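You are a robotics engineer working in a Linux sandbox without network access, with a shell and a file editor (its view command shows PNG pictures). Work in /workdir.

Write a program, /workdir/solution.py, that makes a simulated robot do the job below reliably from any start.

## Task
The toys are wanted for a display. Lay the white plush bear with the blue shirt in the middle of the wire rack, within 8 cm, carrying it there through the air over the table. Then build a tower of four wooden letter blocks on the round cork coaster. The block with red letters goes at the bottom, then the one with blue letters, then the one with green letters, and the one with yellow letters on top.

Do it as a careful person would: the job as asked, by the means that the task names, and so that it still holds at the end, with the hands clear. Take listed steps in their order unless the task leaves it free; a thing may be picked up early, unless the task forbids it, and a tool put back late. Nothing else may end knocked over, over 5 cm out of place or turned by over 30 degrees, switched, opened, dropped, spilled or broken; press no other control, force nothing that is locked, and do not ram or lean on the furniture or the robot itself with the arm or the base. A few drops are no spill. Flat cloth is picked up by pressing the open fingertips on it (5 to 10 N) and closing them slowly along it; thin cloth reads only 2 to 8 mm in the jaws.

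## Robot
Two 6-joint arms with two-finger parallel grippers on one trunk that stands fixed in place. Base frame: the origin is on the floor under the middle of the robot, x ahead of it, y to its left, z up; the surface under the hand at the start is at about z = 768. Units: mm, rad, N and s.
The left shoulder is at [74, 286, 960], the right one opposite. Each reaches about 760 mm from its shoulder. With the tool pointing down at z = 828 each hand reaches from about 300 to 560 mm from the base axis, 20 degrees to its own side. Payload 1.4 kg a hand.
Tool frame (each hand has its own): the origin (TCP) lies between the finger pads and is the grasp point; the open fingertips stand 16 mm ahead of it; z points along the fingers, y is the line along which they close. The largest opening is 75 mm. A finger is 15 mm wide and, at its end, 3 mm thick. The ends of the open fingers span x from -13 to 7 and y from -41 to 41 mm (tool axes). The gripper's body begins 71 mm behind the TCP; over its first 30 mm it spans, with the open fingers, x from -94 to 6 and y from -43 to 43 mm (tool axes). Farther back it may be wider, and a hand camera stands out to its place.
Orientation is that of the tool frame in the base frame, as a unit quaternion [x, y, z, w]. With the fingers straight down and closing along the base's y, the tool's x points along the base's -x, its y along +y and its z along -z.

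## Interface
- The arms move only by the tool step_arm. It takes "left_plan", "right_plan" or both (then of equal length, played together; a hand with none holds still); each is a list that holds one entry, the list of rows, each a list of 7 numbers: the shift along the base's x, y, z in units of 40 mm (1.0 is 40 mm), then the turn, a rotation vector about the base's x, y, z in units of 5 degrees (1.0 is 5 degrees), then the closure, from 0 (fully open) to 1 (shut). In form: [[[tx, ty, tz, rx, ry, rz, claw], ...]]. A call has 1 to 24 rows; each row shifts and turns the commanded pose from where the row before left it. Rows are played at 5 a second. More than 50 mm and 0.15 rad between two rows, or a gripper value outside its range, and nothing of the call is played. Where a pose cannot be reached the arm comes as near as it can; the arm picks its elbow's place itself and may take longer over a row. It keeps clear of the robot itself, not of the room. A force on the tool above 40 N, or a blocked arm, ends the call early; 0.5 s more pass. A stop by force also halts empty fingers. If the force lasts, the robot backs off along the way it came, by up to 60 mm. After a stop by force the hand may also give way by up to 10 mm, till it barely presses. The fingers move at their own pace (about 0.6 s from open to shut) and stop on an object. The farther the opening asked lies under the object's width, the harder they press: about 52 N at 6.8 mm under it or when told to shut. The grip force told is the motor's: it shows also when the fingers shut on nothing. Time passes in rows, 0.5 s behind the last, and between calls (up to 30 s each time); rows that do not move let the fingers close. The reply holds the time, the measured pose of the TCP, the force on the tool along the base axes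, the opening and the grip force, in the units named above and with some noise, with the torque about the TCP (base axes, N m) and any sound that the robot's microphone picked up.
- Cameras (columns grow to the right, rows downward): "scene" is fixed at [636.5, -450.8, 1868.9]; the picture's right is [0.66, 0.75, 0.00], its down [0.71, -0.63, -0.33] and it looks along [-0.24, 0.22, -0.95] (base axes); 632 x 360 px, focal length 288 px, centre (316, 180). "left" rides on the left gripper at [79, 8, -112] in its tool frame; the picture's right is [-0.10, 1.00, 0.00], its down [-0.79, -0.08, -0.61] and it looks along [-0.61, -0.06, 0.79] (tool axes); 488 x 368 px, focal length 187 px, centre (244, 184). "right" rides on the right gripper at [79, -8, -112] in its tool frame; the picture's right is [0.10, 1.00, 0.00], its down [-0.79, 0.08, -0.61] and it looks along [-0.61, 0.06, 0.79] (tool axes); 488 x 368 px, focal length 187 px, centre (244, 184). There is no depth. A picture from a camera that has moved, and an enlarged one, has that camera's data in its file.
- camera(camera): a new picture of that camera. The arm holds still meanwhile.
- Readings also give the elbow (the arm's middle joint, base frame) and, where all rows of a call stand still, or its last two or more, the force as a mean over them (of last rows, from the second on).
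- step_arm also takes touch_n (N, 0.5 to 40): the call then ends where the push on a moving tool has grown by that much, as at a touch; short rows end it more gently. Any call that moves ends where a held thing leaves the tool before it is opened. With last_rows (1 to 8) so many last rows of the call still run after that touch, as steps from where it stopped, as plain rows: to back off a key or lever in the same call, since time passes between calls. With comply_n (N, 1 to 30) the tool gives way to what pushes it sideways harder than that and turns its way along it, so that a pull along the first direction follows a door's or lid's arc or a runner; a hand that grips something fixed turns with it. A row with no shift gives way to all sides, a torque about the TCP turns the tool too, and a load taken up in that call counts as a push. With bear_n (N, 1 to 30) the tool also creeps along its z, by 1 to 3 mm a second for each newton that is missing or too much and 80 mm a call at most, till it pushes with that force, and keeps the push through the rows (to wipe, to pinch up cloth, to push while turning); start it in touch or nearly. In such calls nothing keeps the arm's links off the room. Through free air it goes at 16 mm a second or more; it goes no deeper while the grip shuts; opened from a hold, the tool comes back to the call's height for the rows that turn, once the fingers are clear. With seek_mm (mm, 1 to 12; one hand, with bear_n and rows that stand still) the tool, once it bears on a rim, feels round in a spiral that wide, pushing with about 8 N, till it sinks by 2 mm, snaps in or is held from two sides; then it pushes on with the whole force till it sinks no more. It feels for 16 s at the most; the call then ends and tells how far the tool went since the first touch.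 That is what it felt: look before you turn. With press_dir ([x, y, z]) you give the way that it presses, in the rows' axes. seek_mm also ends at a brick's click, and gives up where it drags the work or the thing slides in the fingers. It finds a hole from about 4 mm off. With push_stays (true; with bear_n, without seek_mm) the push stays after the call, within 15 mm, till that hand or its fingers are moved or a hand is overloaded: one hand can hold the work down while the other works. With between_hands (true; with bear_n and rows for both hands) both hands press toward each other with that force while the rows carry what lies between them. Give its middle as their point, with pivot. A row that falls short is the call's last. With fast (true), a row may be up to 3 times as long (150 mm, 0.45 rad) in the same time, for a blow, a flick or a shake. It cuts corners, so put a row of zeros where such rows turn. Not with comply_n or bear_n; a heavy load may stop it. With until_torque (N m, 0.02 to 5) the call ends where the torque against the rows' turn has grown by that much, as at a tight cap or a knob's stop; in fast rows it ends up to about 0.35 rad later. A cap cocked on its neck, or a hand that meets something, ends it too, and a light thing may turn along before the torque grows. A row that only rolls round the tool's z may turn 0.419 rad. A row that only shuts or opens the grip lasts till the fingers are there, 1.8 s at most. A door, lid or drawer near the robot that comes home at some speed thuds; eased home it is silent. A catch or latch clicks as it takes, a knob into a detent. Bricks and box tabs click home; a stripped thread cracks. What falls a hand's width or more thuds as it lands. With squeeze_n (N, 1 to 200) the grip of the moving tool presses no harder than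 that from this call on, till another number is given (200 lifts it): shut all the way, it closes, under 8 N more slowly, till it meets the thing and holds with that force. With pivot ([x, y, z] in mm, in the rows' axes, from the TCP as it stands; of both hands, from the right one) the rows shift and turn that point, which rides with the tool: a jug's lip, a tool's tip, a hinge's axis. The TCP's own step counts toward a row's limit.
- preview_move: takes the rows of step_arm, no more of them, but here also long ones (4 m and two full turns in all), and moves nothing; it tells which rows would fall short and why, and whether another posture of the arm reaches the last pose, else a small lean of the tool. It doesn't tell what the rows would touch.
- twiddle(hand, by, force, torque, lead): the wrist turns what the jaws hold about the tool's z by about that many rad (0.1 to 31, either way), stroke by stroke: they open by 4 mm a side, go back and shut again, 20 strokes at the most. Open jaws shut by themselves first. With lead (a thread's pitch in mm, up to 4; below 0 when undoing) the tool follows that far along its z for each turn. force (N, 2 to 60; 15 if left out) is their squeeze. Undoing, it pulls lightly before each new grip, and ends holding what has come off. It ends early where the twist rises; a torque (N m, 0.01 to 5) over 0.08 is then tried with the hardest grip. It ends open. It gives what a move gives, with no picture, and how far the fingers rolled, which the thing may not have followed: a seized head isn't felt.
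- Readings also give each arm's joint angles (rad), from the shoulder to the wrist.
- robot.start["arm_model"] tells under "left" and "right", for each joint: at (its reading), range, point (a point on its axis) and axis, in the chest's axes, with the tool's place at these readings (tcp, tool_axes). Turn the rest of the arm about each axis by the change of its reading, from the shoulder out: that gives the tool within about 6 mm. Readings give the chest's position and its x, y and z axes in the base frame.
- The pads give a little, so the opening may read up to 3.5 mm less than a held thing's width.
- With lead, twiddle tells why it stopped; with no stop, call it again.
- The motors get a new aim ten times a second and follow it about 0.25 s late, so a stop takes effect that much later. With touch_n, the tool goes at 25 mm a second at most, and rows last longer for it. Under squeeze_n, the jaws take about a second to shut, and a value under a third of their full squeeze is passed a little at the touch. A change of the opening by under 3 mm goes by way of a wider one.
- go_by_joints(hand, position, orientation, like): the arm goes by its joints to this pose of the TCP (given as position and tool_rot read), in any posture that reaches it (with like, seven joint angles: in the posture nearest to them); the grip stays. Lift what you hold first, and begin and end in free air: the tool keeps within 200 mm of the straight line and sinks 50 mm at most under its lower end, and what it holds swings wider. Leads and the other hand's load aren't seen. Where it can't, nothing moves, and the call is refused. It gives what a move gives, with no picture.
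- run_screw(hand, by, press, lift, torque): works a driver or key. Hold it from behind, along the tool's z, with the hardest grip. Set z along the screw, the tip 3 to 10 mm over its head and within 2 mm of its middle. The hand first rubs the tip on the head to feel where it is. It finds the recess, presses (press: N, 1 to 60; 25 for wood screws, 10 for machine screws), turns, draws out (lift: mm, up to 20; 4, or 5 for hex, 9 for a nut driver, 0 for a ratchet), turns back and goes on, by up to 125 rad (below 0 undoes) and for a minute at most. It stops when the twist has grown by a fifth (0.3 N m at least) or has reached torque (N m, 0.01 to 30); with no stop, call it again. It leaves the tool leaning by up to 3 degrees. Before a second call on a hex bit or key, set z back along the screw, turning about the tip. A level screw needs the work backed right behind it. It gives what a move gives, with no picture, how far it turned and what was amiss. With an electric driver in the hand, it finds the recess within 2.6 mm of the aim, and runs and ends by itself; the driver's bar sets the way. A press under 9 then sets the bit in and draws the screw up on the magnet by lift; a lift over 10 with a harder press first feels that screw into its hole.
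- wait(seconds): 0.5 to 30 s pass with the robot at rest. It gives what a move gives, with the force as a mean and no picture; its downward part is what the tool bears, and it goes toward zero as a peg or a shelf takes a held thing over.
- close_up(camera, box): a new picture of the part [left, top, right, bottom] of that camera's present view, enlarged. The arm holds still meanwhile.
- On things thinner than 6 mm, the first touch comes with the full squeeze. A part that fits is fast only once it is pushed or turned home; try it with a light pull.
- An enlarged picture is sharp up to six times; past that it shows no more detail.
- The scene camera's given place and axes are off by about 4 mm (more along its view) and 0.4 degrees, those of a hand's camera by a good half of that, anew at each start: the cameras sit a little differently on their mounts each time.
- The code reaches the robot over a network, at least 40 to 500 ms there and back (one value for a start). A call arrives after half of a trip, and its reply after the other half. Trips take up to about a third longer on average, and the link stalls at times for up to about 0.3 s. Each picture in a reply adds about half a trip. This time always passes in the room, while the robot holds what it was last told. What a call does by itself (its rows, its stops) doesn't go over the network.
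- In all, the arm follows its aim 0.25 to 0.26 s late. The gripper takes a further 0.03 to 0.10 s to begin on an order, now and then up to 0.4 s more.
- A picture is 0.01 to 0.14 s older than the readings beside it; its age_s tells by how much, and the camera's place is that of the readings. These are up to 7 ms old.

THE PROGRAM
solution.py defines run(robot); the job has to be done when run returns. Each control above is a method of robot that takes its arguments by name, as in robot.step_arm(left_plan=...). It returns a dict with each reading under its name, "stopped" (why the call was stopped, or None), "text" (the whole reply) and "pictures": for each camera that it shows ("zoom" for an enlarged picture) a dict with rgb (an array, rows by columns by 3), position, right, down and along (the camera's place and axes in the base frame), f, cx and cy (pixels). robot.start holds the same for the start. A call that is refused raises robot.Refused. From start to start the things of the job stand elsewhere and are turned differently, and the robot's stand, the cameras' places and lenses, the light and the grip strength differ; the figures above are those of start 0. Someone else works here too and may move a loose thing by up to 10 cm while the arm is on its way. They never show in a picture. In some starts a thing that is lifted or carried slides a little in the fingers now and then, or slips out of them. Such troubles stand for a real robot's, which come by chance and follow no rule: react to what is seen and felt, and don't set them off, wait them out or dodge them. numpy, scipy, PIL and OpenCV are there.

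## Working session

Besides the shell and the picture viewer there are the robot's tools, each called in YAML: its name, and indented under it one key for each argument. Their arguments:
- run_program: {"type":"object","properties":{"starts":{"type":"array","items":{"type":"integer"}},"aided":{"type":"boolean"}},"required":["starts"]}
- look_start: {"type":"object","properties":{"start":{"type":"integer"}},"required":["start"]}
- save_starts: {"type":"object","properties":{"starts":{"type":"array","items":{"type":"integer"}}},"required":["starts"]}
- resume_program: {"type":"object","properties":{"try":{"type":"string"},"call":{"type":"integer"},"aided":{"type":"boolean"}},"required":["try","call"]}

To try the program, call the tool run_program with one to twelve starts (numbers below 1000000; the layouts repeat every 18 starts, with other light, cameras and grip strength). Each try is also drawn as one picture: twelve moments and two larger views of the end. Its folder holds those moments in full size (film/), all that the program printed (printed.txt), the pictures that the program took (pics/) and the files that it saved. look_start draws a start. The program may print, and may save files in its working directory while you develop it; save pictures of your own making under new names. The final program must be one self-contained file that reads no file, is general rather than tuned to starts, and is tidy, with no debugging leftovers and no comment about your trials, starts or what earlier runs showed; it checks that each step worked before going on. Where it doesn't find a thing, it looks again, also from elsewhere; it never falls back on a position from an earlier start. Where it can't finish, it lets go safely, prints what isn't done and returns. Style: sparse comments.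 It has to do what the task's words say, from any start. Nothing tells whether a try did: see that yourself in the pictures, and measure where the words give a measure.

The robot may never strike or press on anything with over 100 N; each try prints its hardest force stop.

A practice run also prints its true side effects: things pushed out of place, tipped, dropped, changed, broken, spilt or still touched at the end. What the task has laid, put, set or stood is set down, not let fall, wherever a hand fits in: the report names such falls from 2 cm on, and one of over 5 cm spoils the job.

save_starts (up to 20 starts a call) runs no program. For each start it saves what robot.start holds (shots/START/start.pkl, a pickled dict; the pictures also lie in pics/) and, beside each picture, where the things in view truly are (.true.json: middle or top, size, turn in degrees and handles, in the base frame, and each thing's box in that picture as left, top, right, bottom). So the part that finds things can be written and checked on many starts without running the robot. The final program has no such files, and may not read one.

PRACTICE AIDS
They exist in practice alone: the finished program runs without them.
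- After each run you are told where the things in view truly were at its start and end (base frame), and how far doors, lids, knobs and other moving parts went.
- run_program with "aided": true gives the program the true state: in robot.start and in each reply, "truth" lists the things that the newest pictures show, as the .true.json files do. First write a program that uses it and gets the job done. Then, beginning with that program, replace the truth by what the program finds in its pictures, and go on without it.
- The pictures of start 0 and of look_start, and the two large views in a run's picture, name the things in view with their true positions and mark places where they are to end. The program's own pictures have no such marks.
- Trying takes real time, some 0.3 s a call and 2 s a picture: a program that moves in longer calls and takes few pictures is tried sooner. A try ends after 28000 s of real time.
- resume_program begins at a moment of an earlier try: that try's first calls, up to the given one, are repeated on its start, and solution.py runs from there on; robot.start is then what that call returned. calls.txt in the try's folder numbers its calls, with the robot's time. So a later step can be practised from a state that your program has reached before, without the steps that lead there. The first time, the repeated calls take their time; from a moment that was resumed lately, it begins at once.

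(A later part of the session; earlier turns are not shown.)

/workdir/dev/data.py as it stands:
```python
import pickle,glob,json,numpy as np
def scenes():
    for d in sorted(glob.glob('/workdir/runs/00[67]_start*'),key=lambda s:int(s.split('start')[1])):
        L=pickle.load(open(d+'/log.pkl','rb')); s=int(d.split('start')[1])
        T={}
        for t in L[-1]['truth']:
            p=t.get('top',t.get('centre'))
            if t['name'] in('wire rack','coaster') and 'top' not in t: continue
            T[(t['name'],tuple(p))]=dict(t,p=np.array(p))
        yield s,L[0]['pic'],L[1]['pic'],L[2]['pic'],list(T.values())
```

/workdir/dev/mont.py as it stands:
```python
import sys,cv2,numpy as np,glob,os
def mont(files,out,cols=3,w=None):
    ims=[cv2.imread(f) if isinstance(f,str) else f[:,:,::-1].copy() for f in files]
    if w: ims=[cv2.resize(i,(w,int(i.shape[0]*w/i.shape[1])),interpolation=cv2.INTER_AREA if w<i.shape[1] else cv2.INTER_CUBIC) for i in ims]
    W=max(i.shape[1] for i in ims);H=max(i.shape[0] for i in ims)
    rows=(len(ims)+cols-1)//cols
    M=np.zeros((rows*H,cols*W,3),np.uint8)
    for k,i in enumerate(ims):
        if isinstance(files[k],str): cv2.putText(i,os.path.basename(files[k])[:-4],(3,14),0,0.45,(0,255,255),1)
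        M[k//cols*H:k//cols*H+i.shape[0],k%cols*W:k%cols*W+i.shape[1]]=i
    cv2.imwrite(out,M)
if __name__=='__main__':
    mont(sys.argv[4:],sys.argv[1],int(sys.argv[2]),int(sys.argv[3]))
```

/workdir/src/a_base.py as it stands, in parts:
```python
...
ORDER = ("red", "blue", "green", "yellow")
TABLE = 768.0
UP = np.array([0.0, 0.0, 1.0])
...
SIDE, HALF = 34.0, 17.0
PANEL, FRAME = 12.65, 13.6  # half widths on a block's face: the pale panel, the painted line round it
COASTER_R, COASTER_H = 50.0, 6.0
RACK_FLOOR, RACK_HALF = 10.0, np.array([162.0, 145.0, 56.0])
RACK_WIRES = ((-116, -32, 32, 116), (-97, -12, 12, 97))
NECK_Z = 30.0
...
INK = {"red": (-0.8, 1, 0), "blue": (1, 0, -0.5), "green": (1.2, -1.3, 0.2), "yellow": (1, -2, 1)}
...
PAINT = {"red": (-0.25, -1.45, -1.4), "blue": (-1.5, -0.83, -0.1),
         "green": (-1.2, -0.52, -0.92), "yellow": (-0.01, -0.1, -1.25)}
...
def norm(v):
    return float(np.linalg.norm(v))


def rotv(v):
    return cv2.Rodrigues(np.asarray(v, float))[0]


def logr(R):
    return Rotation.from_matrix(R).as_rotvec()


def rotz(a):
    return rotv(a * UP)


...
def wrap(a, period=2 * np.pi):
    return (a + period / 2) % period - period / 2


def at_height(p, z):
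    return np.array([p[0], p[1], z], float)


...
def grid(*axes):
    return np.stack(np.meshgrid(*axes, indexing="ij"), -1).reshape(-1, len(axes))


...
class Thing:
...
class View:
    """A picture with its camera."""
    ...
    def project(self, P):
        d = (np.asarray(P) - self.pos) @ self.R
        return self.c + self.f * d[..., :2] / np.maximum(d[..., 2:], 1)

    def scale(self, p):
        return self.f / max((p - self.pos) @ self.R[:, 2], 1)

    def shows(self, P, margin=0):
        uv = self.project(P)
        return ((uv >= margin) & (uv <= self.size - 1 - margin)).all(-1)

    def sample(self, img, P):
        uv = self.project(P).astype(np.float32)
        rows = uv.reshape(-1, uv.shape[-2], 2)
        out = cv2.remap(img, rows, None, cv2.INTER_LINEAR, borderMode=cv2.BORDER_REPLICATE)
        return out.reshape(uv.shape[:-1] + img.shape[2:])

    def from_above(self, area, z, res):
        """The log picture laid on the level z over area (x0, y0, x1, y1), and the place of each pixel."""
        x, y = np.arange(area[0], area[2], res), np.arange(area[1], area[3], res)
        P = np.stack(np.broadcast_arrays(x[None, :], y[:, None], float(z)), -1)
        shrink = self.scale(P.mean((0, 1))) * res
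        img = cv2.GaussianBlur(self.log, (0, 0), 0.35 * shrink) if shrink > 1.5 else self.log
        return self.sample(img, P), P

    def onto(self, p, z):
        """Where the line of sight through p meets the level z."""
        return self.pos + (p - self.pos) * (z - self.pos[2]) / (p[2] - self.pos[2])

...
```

View /workdir/tmp/m.png

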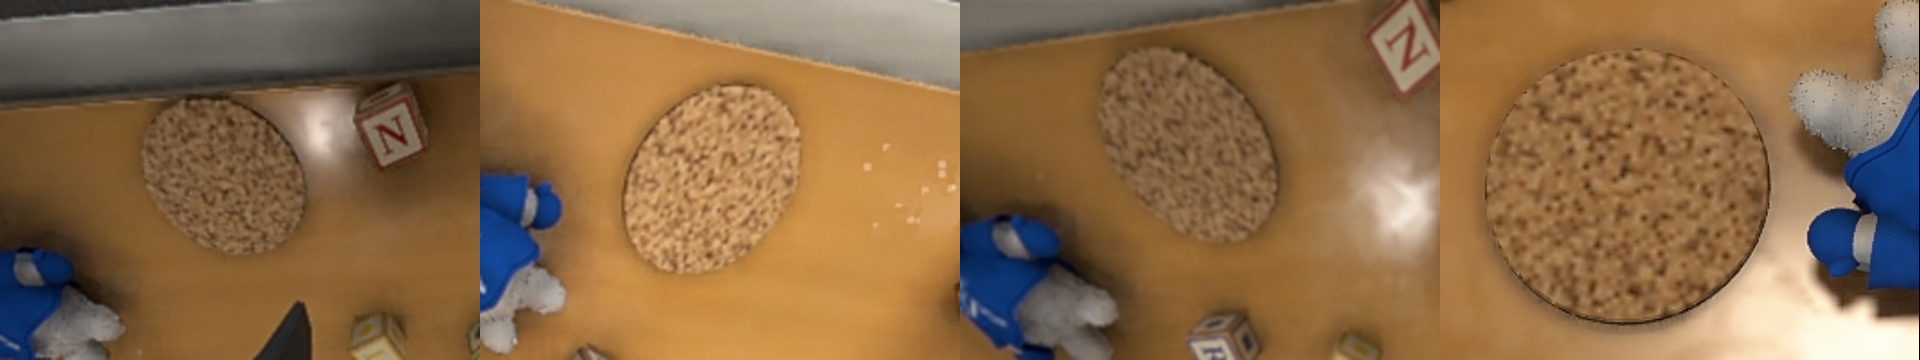

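```bash
cd /workdir; cat > src/b_vision.py <<'EOF'
# ---------------------------------------------------------------- seeing

def filtered(img, kernel):
    return cv2.filter2D(img.astype(np.float32), -1, kernel.astype(np.float32), borderType=cv2.BORDER_CONSTANT)


def blurred(img, sigma):
    return cv2.GaussianBlur(img, (0, 0), sigma)


def kernel_axes(reach, res, yaw=0.0):
    n = int(reach / res) + 1
    y, x = np.mgrid[-n:n + 1, -n:n + 1] * res
    return x * np.cos(yaw) + y * np.sin(yaw), y * np.cos(yaw) - x * np.sin(yaw)


def unit_sum(mask):
    return mask / mask.sum()


def best_pixel(score):
    return np.unravel_index(score.argmax(), score.shape)


def solve_pose(view, thing, prior, sigma, X, X_along, X_seen, weight, span):
    """Shift and turn a thing so that its edge points X fall on the edges seen at X_seen."""
    tangent = view.project(X_along) - view.project(X)
    normal = tangent[:, ::-1] * [-1, 1] / np.linalg.norm(tangent, axis=1)[:, None] / view.scale(thing.p)
    seen, local = view.project(X_seen), (X - thing.p) @ thing.R
    p, R, stiffness = thing.p, thing.R, np.repeat(sigma, 3) ** -2.0
    for i in range(5):
        Y = p + local @ R.T
        c = (Y - view.pos) @ view.R
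        error = ((seen - view.project(Y)) * normal).sum(1)
        G = (np.c_[normal, -(normal * c[:, :2]).sum(1) / c[:, 2]] * view.f / c[:, 2:]) @ view.R.T
        J = np.c_[G, np.cross(Y - p, G)]
        w = weight / (1 + (error / max(span * 0.6 * 0.75 ** i, 0.2)) ** 2) ** 2 / (0.3 * span) ** 2
        pull = stiffness * np.r_[prior.p - p, logr(prior.R @ R.T)]
        step = np.linalg.solve(J.T @ (J * w[:, None]) + np.diag(stiffness), J.T @ (w * error) + pull)
        p, R = p + step[:3], rotv(step[3:]) @ R
    return Thing(p, R, colour=thing.colour), np.abs(error)


# For each of a cube's 24 painted lines: its face's normal, the way out from the face's middle, its own way.
LINES = np.array([(a * np.eye(3)[i], b * np.eye(3)[j], np.eye(3)[3 - i - j])
                  for i in range(3) for j in range(3) if i != j for a in (1, -1) for b in (1, -1)])


def painted_lines(view, cube, count=9):
    """Points on the lines that face the camera, with the ways out and along at each."""
    normal, out, along = (LINES @ cube.R.T).transpose(1, 0, 2)
    ray = view.pos - cube.p - HALF * normal
    facing = (ray * normal).sum(1) > 0.2 * np.linalg.norm(ray, axis=1)
    normal, out, along = (np.repeat(v[facing], count, 0) for v in (normal, out, along))
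    t = np.tile(np.linspace(-10, 10, count), facing.sum())[:, None]
    return cube.p + HALF * normal + FRAME * out + t * along, out, along


def in_sight(view, X, screens):
    """Which points are in the picture and not behind one of the screening cubes."""
    free = view.shows(X, 4)
    for cube in screens:
        start, ray = (view.pos - cube.p) @ cube.R, (X - view.pos) @ cube.R + 1e-9
        a, b = (-HALF - 1 - start) / ray, (HALF + 1 - start) / ray
        enter, leave = np.minimum(a, b).max(-1), np.maximum(a, b).min(-1)
        free &= ~((enter < leave) & (enter < 0.98))
    return free


def paint_colour(view, cube, screens=()):
    X, out, _ = painted_lines(view, cube)
    free = in_sight(view, X, screens)
    if free.sum() < 6:
        return None
    paint = np.median((view.sample(view.log, X) - view.sample(view.log, X - 2.6 * out))[free], 0)
    likeness = {c: paint @ PAINT[c] / norm(PAINT[c]) / max(norm(paint), 1e-6) for c in ORDER}
    colour = max(likeness, key=likeness.get)
    return colour if likeness[colour] > 0.93 and norm(paint) > 0.15 else None


def fit_cube(view, guess, screens=(), sigma=(30, 0.2)):
    """Fit a block to its painted lines. The score is the share of them that it explains."""
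    ink = view.log @ np.float32(INK[guess.colour])
    cube, step = guess, 0.1
    for span in (3.0, 2.2, 1.5, 0.8, 0.6):
        X, out, along = painted_lines(view, cube)
        free = in_sight(view, X, screens)
        if free.sum() < 18:
            return None
        X, out, along, n = X[free], out[free], along[free], round(span / step)
        across = X[:, None] + np.arange(-n - 25, n + 26)[:, None] * step * out[:, None]
        profile = np.median([view.sample(ink, across + e * along[:, None]) for e in (-0.9, 0, 0.9)], 0)
        width = max(0.35 if span < 1 else 0.5, 0.5 / view.scale(cube.p))
        slope = gaussian_filter1d(profile, width / step, order=1, mode="nearest") / step
        line = np.sqrt(np.maximum(-slope[:, 15:16 + 2 * n], 0) * np.maximum(slope[:, 35:36 + 2 * n], 0))
        peak, strength = line.argmax(1), line.max(1)
        ok = (peak > 0) & (peak < 2 * n) & (strength > 0.03)
        if ok.sum() < 14:
            return None
        seen = X + (peak[:, None] - n) * step * out
        cube, error = solve_pose(view, cube, guess, sigma, X[ok], (X + along)[ok], seen[ok],
                                 np.minimum(strength[ok] / 0.2, 1), span)
    cube.score = (error < 0.3).sum() / len(X)
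    return cube if cube.score > 0.55 and paint_colour(view, cube, screens) == guess.colour else None


def seek_cube(view, guess, shifts, turns, screens=(), sigma=(30, 0.2)):
    """Try a block at all these shifts and turns from the guess, and fit the likeliest."""
    ink = blurred(view.log @ np.float32(INK[guess.colour]), 0.45 * view.scale(guess.p))
    tries = []
    for turn in turns:
        R = rotv(turn) @ guess.R
        X, out, _ = painted_lines(view, Thing(guess.p, R), 3)
        for part in np.array_split(shifts, len(shifts) // 8000 + 1):
            P = X + part[:, None]
            line = view.sample(ink, P)
            depth = np.minimum(view.sample(ink, P - 2.4 * out), view.sample(ink, P + 2.2 * out) + 0.1) - line
            score = (np.clip(depth, -0.1, 0.3) * in_sight(view, P, screens)).sum(1)
            tries += [Thing(guess.p + part[i], R, score[i], guess.colour) for i in np.argsort(-score)[:4]]
    fits = []
    for start in sorted(tries, key=lambda t: -t.score)[:6]:
        cube = fit_cube(view, start, screens, sigma)
        if cube:
            fits.append(cube)
            if cube.score > 0.85:
                break
    return max(fits, key=lambda c: c.score, default=None)


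def seek_standing(view, guess, reach, screens=()):
    ray = (guess.p - view.pos) / norm(guess.p - view.pos)
    a = np.cross(ray, view.R[:, 0])
    a /= norm(a)
    steps = np.arange(-reach, reach + 1, 1.6)
    shifts = grid(steps, steps, (-9, 0, 9)) @ np.array([a, np.cross(ray, a), ray])
    return seek_cube(view, guess, shifts, [t * UP for t in (-0.1, 0, 0.1)], screens)


def find_squares(view, area):
    """Places that look like the top of a block: a pale square in a darker rim."""
    res = 1.25
    log, P = view.from_above(area, TABLE + SIDE, res)
    pale = log.min(2)
    best, yaws = np.zeros(pale.shape, np.float32), np.zeros(pale.shape)
    for half in (12.4, 13.5, 14.7):
        for yaw in np.radians(np.arange(0, 90, 9)):
            sides = []
            for k in range(4):
                u, v = kernel_axes(22, res, yaw + k * np.pi / 2)
                inner, rim = (unit_sum((abs(v) < 0.8 * half) * np.exp(-((u - r) / 1.1) ** 2))
                              for r in (half - 1.5, half + 1.0))
                sides.append(filtered(pale, inner - rim))
            score = np.min(sides, 0)
            yaws[score > best] = yaw
            best = np.maximum(best, score)
    best[~view.shows(P, 12 * view.scale(P.mean((0, 1))))] = 0
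    peaks = np.nonzero((best == maximum_filter(best, 21)) & (best > 0.09))
    found = [Thing(p - HALF * UP, rotz(yaw), s) for p, yaw, s in zip(P[peaks], yaws[peaks], best[peaks])]
    return sorted(found, key=lambda t: -t.score)[:7]


def identify(view, square):
    """The block whose top this square is, at the height that its size tells."""
    fits = []
    for rise in (0, 50, 100):
        top = view.onto(square.p + HALF * UP, TABLE + SIDE + rise)
        for colour in ORDER:
            guess = Thing(top - HALF * UP, square.R, colour=colour)
            fits.append(fit_cube(view, guess, sigma=(60, 0.1)))
        best = max(filter(None, fits), key=lambda c: c.score, default=None)
        if best and best.score > 0.8:
            break
    return best


def find_coaster(view, area):
    res = 1.0
    log, P = view.from_above(area, TABLE + COASTER_H, res)
    grey = log.mean(2)
    grain = np.abs(blurred(grey, 0.8) - blurred(grey, 2.5))
    grain = cv2.medianBlur(np.clip(grain * 2000, 0, 255).astype(np.uint8), 9) / 2000
    warm = blurred(log[..., 0] - log[..., 2], 2) > 0.2
    cork = (np.clip((grain - 0.008) / 0.012, 0, 1) * warm * view.shows(P))[::2, ::2]
    r = np.hypot(*kernel_axes(COASTER_R + 16, 2 * res))
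    score = filtered(cork, unit_sum((r > 22) & (r < COASTER_R - 2)) - unit_sum((r > COASTER_R + 4) & (r < COASTER_R + 16)))
    i = best_pixel(score)
    return Thing(P[::2, ::2][i], np.eye(3), score[i]) if score[i] > 0.3 else None


def fit_coaster(view, guess, screens=()):
    """Fit the rim, where the cork's grain ends."""
    grey = view.log.mean(2)
    coaster, step = guess, 0.4
    angles = np.linspace(0, 2 * np.pi, 60, endpoint=False)[:, None] + np.linspace(-0.1, 0.1, 15)
    for span in (8.0, 5.0, 3.0, 2.0):
        out = np.stack([np.cos(angles), np.sin(angles), 0 * angles], -1) @ coaster.R.T
        X = coaster.p + COASTER_R * out
        X -= COASTER_H * coaster.R[:, 2] * (((view.pos - X) * out).sum(-1, keepdims=True) > 0)
        n = round(span / step)
        arcs = view.sample(grey, X[:, :, None] + np.arange(-n - 10, n + 11)[:, None] * step * out[:, :, None])
        grain = np.log(np.abs(np.diff(arcs, axis=1)).mean(1) + 0.008)
        edge = -gaussian_filter1d(grain, 1.2 / step, order=1, mode="nearest")[:, 10:-10] / step
        X, out, peak = X[:, 7], out[:, 7], edge.argmax(1)
        ok = (peak > 0) & (peak < 2 * n) & (edge.max(1) > 0.12) & in_sight(view, X, screens)
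        if ok.sum() < 20:
            return None
        seen = X + (peak[:, None] - n) * step * out
        coaster, error = solve_pose(view, coaster, guess, (20, 0.03), X[ok], (X + np.cross(UP, out))[ok], seen[ok],
                                    np.ones(ok.sum()), span)
    coaster.score = (error < 1).sum() / len(X)
    return coaster if coaster.score > 0.35 else None


def find_rack(view, area):
    """Match the eight wires of the rack's floor."""
    res = 2.0
    log, P = view.from_above(area, TABLE + RACK_FLOOR, res)
    wire = sum(np.abs(c - cv2.medianBlur(c, 5)) + np.abs(c - blurred(c, 3))
               for c in (log.mean(2), log[..., 2] - log[..., 0]))
    wire = np.minimum(wire / 0.25, 1) * view.shows(P, 3)
    best = None
    for yaw in np.radians(np.arange(0, 180, 2)):
        u, v = kernel_axes(200, res, yaw)
        sets = []
        for across, along, wires, length in ((u, v, RACK_WIRES[0], 135), (v, u, RACK_WIRES[1], 150)):
            off = np.min([abs(across - w) for w in wires], 0) + 99 * (abs(along) > length)
            sets.append(filtered(wire, unit_sum(off < 3) - unit_sum((off > 7) & (off < 13))))
        score = np.minimum(*sets)
        i = best_pixel(score)
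        if best is None or score[i] > best.score:
            best = Thing(P[i], rotz(yaw), score[i])
    return best if best.score > 0.13 else None


def find_bear(view, area, floor=TABLE):
    """The bear's neck, with x toward its feet."""
    res = 2.0
    log, P = view.from_above(area, floor + NECK_Z + 8, res)
    shown = view.shows(P)
    warmth = log[..., 0] - log[..., 2]
    blue = cv2.medianBlur(((warmth < -0.45) & shown).astype(np.uint8), 3)
    fur = (abs(warmth) < 0.35) & (log.min(2) > np.log(70)) & (log.max(2) < np.log(255)) & shown
    best = None
    for yaw in np.radians(np.arange(0, 360, 6)):
        u, v = kernel_axes(95, res, yaw)
        shirt = (u > 2) & (u < 48) & (abs(v) < 29)
        arms = np.hypot(u - 29, abs(v) - 46) < 15
        head = np.hypot(u + 36, v)
        legs = (u > 58) & (u < 84) & (abs(v) < 25)
        beside = (head > 44) & (head < 52) & (u < -12) & (u > -55)
        dressed = filtered(blue, unit_sum(shirt) + 0.4 * unit_sum(arms) - unit_sum(head < 35) - 0.5 * unit_sum(legs))
        furry = filtered(fur, unit_sum(head < 37) + 0.4 * unit_sum(legs) - 0.4 * unit_sum(beside))
        score = dressed + 0.6 * furry - 9 * (dressed < 0.5)
        i = best_pixel(score)
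        if best is None or score[i] > best.score:
            best = Thing(at_height(P[i], floor + NECK_Z), rotz(yaw), score[i])
    return best if best.score > 1.0 else None


EOF
cat > dev/load.py <<'EOF'
import sys,glob,time,pickle
sys.path[:0]=['/workdir/dev']
from mont import mont
from data import *
for f in sorted(glob.glob('/workdir/src/*.py')): exec(compile(open(f).read(),f,'exec'))
np.set_printoptions(precision=1,suppress=True,linewidth=200)
EOF
cat > dev/t7.py <<'EOF'
exec(open('dev/load.py').read())
A=(130,-420,670,400)
for s,w,b,r,T in scenes():
    v=View(b); tr=lambda n:[t for t in T if t['name']==n]
    t0=time.time(); sq=find_squares(v,A); t1=time.time()
    o=f'{s} '
    for q in sq:
        t=min(tr('letter block'),key=lambda t:norm(t['p']-q.p)); d=norm(t['p']-q.p)
        c=identify(v,q)
        o+=f"[{q.score:.2f} {'%.0f'%d if d<25 else 'FALSE'} "+(f"{c.colour[0]} {c.score:.2f} z{c.p[2]-785:.0f}] " if c else '-] ')
    t2=time.time(); co=find_coaster(v,A); cf=fit_coaster(v,co); t3=time.time(); be=find_bear(v,A); t4=time.time(); ra=find_rack(View(r),(130,-900,770,-240)); t5=time.time()
    print(o); print('    coaster %.2f'%co.score,co.p-tr('coaster')[0]['p'],cf and (round(cf.score,2),cf.p-co.p),'bear %.2f'%be.score,be.p-tr('plush toy')[0]['p'],round(np.degrees(be.yaw)),'rack %.2f'%ra.score,ra.p-tr('wire rack')[0]['p'],round(wrap(np.degrees(ra.yaw)-tr('wire rack')[0]['yaw'],180)))
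print(np.diff([t0,t1,t2,t3,t4,t5]))
EOF
python3 dev/t7.py | sed 's/np.float64//;s/array//'
```

```text
0 [0.60 13 r 1.00 z10] [0.47 13 -] [0.46 13 y 0.75 z26] [0.43 12 -] [0.33 FALSE -] [0.32 FALSE -] [0.30 FALSE -] 
    coaster 0.86 [13.  0.  0.] ((0.95), ([ 2.4, -2.8, 11.4])) bear 2.01 [13. -1.  1.] 48 rack 0.34 [10.  2.  0.] -2
1 [0.61 8 r 0.74 z12] [0.51 7 g 1.00 z0] [0.42 6 y 1.00 z46] [0.38 6 -] [0.22 FALSE -] [0.22 FALSE -] [0.19 FALSE -] 
    coaster 0.94 [ 7. -2.  0.] ((0.95), ([0.5, 0.4, 8.2])) bear 1.93 [ 5. -3.  1.] 54 rack 0.31 [ 4. -1.  0.] -2
2 [0.50 5 r 1.00 z27] [0.47 7 r 0.97 z166] [0.45 5 r 1.00 z165] [0.37 7 g 0.75 z2] [0.30 FALSE -] [0.25 FALSE -] [0.19 FALSE -] 
    coaster 0.81 [-4.  5.  0.] ((0.97), ([ 1.8, -0.1,  8.5])) bear 1.93 [-3.  7.  1.] 54 rack 0.26 [ 1. 10.  0.] -1
3 [0.81 6 r 0.88 z2] [0.69 6 g 0.75 z-3] [0.49 7 y 0.57 z18] [0.40 5 -] [0.25 15 -] [0.21 FALSE -] [0.17 FALSE -] 
    coaster 0.78 [ 0. -5.  0.] ((0.95), ([ 1.5, -0.1,  7.1])) bear 2.00 [ 3. -3.  1.] 54 rack 0.32 [-1. -1.  0.] -1
4 [0.49 5 r 0.79 z1] [0.45 6 y 0.74 z25] [0.45 6 g 0.75 z-1] [0.35 6 -] [0.24 FALSE -] [0.18 FALSE -] [0.14 FALSE -] 
    coaster 0.93 [-1.  5.  0.] ((0.98), ([1.5, 0.5, 3.1])) bear 1.89 [1. 7. 1.] 54 rack 0.31 [-5. 11.  0.] -2
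5 [0.68 7 r 0.62 z27] [0.42 8 y 0.75 z52] [0.38 10 g 0.75 z21] [0.37 5 -] [0.23 FALSE -] [0.13 FALSE -] [0.12 FALSE -] 
    coaster 0.68 [7. 2. 0.] ((1.0), ([-7.4, -2.7, 27. ])) bear 1.95 [5. 1. 1.] 54 rack 0.29 [ 1. -2.  0.] -2
6 [0.54 4 g 0.75 z3] [0.52 5 r 1.00 z15] [0.36 4 r 1.00 z183] [0.36 3 y 1.00 z48] [0.27 FALSE -] [0.24 FALSE -] [0.12 FALSE -] 
    coaster 0.78 [ 1. -5.  0.] ((0.98), ([-0.9,  0.4,  9.1])) bear 2.00 [ 3. -3.  1.] 54 rack 0.29 [ 1. -1.  0.] 0
7 [0.72 8 r 0.93 z22] [0.49 7 g 0.75 z12] [0.46 6 y 0.68 z41] [0.41 4 -] [0.23 FALSE -] [0.16 FALSE -] [0.15 FALSE -] 
    coaster 0.81 [-5.  1.  0.] ((1.0), ([-3.8,  1. , 18.3])) bear 1.98 [-3.  3.  1.] 54 rack 0.29 [-5.  4.  0.] -2
8 [0.40 8 r 0.99 z14] [0.39 8 y 0.79 z24] [0.38 8 -] [0.34 10 -] [0.20 FALSE -] [0.17 FALSE -] [0.14 FALSE -] 
    coaster 0.89 [10.  9.  0.] ((0.82), ([-4.3, -2.6, -1.1])) bear 1.66 [ 1. -3.  1.] 54 rack 0.23 [10. 11.  0.] -2
27 [0.65 15 r 0.81 z17] [0.63 13 g 0.75 z9] [0.40 12 y 0.71 z27] [0.36 15 -] [0.25 FALSE -] [0.22 FALSE -] [0.20 FALSE -] 
    coaster 0.87 [-14.   0.   0.] ((0.93), ([ 4.4, -4.8, 17.5])) bear 2.01 [-11.  -1.   1.] 54 rack 0.31 [-12.   2.   0.] 0
28 [0.91 18 r 0.60 z-9] [0.62 18 -] [0.47 18 -] [0.38 17 b 1.00 z5] [0.30 FALSE -] [0.22 FALSE -] [0.22 FALSE -] 
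    coaster 0.83 [17. 10.  0.] ((1.0), ([-0.7,  0.1, 13.6])) bear 1.96 [15.  9.  1.] 54 rack 0.35 [12. 13.  0.] -1
29 [0.60 8 r 0.69 z15] [0.39 6 y 1.00 z35] [0.39 6 y 0.56 z-2] [0.34 8 g 1.00 z6] [0.23 FALSE -] [0.21 FALSE -] [0.17 FALSE -] 
    coaster 0.86 [-4.  6.  0.] ((1.0), ([ 1.7,  0.4, 13.1])) bear 1.93 [-5.  5.  1.] 54 rack 0.27 [-7.  8.  0.] 0
30 [0.52 8 r 0.82 z16] [0.41 7 g 0.75 z2] [0.37 7 y 0.72 z35] [0.34 6 -] [0.21 FALSE -] [0.18 FALSE -] [0.18 FALSE -] 
    coaster 0.87 [ 7. -7.  0.] ((0.93), ([0. , 1.7, 4.4])) bear 1.92 [ 7. -7.  1.] 54 rack 0.25 [ 6. -3.  0.] -1
31 [0.68 7 r 0.97 z11] [0.67 8 g 0.75 z6] [0.44 8 y 0.74 z26] [0.38 7 r 0.97 z185] [0.23 FALSE -] [0.21 FALSE -] [0.17 FALSE -] 
    coaster 0.84 [ 7. -1.  0.] ((0.95), ([-1.7, -3.6, 17.6])) bear 1.95 [ 9. -1.  1.] 54 rack 0.34 [ 6. -1.  0.] -2
32 [0.56 8 r 0.90 z7] [0.47 8 g 0.75 z-1] [0.44 7 y 0.75 z19] [0.42 FALSE -] [0.34 9 -] [0.22 FALSE -] [0.22 FALSE -] 
    coaster 0.92 [ 6. -5.  0.] ((1.0), ([1.4, 0.4, 7.3])) bear 1.81 [ -1. -15.   1.] 54 rack 0.31 [ 5. -6.  0.] -1
33 [0.44 12 y 0.75 z33] [0.43 13 r 0.75 z16] [0.41 12 g 0.75 z6] [0.33 11 -] [0.23 FALSE -] [0.18 FALSE -] [0.15 FALSE -] 
    coaster 0.85 [-10.   9.   0.] ((0.95), ([1.1, 0.4, 5. ])) bear 1.97 [-9. 13.  1.] 54 rack 0.33 [-13.  18.   0.] -1
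34 [0.69 0 g 0.74 z2] [0.67 1 r 0.74 z10] [0.44 1 b 1.00 z3] [0.44 1 y 1.00 z24] [0.31 FALSE -] [0.22 FALSE -] [0.20 FALSE -] 
    coaster 0.89 [2. 1. 0.] ((0.98), ([ 2.2, -0.3, 15.1])) bear 1.96 [-1. -1.  1.] 54 rack 0.34 [-2.  4.  0.] -1
35 [0.92 4 r 0.69 z2] [0.65 4 g 0.74 z1] [0.48 4 b 0.97 z3] [0.40 2 y 1.00 z24] [0.19 FALSE -] [0.17 FALSE -] [0.17 FALSE -] 
    coaster 0.81 [-5.  0.  0.] ((0.92), ([ 1.1, -0.5, 13.1])) bear 2.03 [-3.  3.  1.] 54 rack 0.26 [-2.  4.  0.] 0
[6.2 0.7 0.3 2.4 4.9]
```

```bash
cd /workdir && ls . src dev runs && cat src/a_base.py
```

```text
.:
dev
pics
runs
shots
solution.py
src
start0
tmp

dev:
c1.py
c2.py
c3.py
c4.py
collect_base.py
data.py
kin.py
load.py
mont.py
t1.py
t2.py
t3.py
t4.py
t5.py
t6.py
t7.py
v0.py

runs:
002_start0
003_start0
003_start13
003_start2
003_start3
004_start1
005_start0
006_start0
006_start1
006_start2
006_start3
006_start4
006_start5
006_start6
006_start7
006_start8
007_start27
007_start28
007_start29
007_start30
007_start31
007_start32
007_start33
007_start34
007_start35

src:
a_base.py
b_vision.py
"""Lay the plush bear in the wire rack, then stack four letter blocks on the coaster."""
import copy
from dataclasses import dataclass

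import cv2
import numpy as np
from scipy.ndimage import gaussian_filter1d, maximum_filter
from scipy.spatial.transform import Rotation

ORDER = ("red", "blue", "green", "yellow")
TABLE = 768.0
UP = np.array([0.0, 0.0, 1.0])

# Shapes of the things, in mm.
SIDE, HALF = 34.0, 17.0
PANEL, FRAME = 12.65, 13.6  # half widths on a block's face: the pale panel, the painted line round it
COASTER_R, COASTER_H = 50.0, 6.0
RACK_FLOOR, RACK_HALF = 10.0, np.array([162.0, 145.0, 56.0])
RACK_WIRES = ((-116, -32, 32, 116), (-97, -12, 12, 97))
NECK_Z = 30.0

# Weights on log(r, g, b) under which a block's paint is darker than its panel and its wood.
INK = {"red": (-0.8, 1, 0), "blue": (1, 0, -0.5), "green": (1.2, -1.3, 0.2), "yellow": (1, -2, 1)}
# log(r, g, b) of the paint less that of the panel.
PAINT = {"red": (-0.25, -1.45, -1.4), "blue": (-1.5, -0.83, -0.1),
         "green": (-1.2, -0.52, -0.92), "yellow": (-0.01, -0.1, -1.25)}


class Setback(Exception):
    """A step did not work out: look again and go on from what is there."""


# ---------------------------------------------------------------- geometry

def norm(v):
    return float(np.linalg.norm(v))


def rotv(v):
    return cv2.Rodrigues(np.asarray(v, float))[0]


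def logr(R):
    return Rotation.from_matrix(R).as_rotvec()


def rotz(a):
    return rotv(a * UP)


def heading(v):
    return float(np.arctan2(v[1], v[0]))


def wrap(a, period=2 * np.pi):
    return (a + period / 2) % period - period / 2


def at_height(p, z):
    return np.array([p[0], p[1], z], float)


def hand_rot(yaw, lean):
    """Fingers down and leaning toward yaw, closing across it."""
    return rotz(yaw) @ rotv([0, -lean, 0]) @ np.diag([-1.0, 1.0, -1.0])


def upright(R):
    """The same cube's axes, named so that z is its upper face."""
    k = int(np.abs(R[2]).argmax())
    z, x = R[:, k] * np.sign(R[2, k]), R[:, (k + 1) % 3]
    return np.column_stack([x, np.cross(z, x), z])


def grid(*axes):
    return np.stack(np.meshgrid(*axes, indexing="ij"), -1).reshape(-1, len(axes))


@dataclass(eq=False)
class Thing:
    p: np.ndarray
    R: np.ndarray
    score: float = 0.0
    colour: str = None

    @property
    def yaw(self):
        return heading(self.R[:, 0])

    def apart(self, other):
        return norm((self.p - other.p)[:2])


class View:
    """A picture with its camera."""

    def __init__(self, pic):
        self.pos = np.array(pic["position"], float)
        self.R = Rotation.from_matrix(np.column_stack([pic["right"], pic["down"], pic["along"]])).as_matrix()
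        self.f, self.c = float(pic["f"]), np.array([pic["cx"], pic["cy"]]) - 0.5
        self.rgb = np.asarray(pic["rgb"])
        self.log = np.log(self.rgb.astype(np.float32) + 20)
        self.size = np.array(self.rgb.shape[1::-1])

    def project(self, P):
        d = (np.asarray(P) - self.pos) @ self.R
        return self.c + self.f * d[..., :2] / np.maximum(d[..., 2:], 1)

    def scale(self, p):
        return self.f / max((p - self.pos) @ self.R[:, 2], 1)

    def shows(self, P, margin=0):
        uv = self.project(P)
        return ((uv >= margin) & (uv <= self.size - 1 - margin)).all(-1)

    def sample(self, img, P):
        uv = self.project(P).astype(np.float32)
        rows = uv.reshape(-1, uv.shape[-2], 2)
        out = cv2.remap(img, rows, None, cv2.INTER_LINEAR, borderMode=cv2.BORDER_REPLICATE)
        return out.reshape(uv.shape[:-1] + img.shape[2:])

    def from_above(self, area, z, res):
        """The log picture laid on the level z over area (x0, y0, x1, y1), and the place of each pixel."""
        x, y = np.arange(area[0], area[2], res), np.arange(area[1], area[3], res)
        P = np.stack(np.broadcast_arrays(x[None, :], y[:, None], float(z)), -1)
        shrink = self.scale(P.mean((0, 1))) * res
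        img = cv2.GaussianBlur(self.log, (0, 0), 0.35 * shrink) if shrink > 1.5 else self.log
        return self.sample(img, P), P

    def onto(self, p, z):
        """Where the line of sight through p meets the level z."""
        return self.pos + (p - self.pos) * (z - self.pos[2]) / (p[2] - self.pos[2])

    def moved(self, about, shift, turn):
        view = copy.copy(self)
        view.pos, view.R = about + shift + turn @ (self.pos - about), turn @ self.R
        return view


def around(p, r):
    return p[0] - r, p[1] - r, p[0] + r, p[1] + r
```

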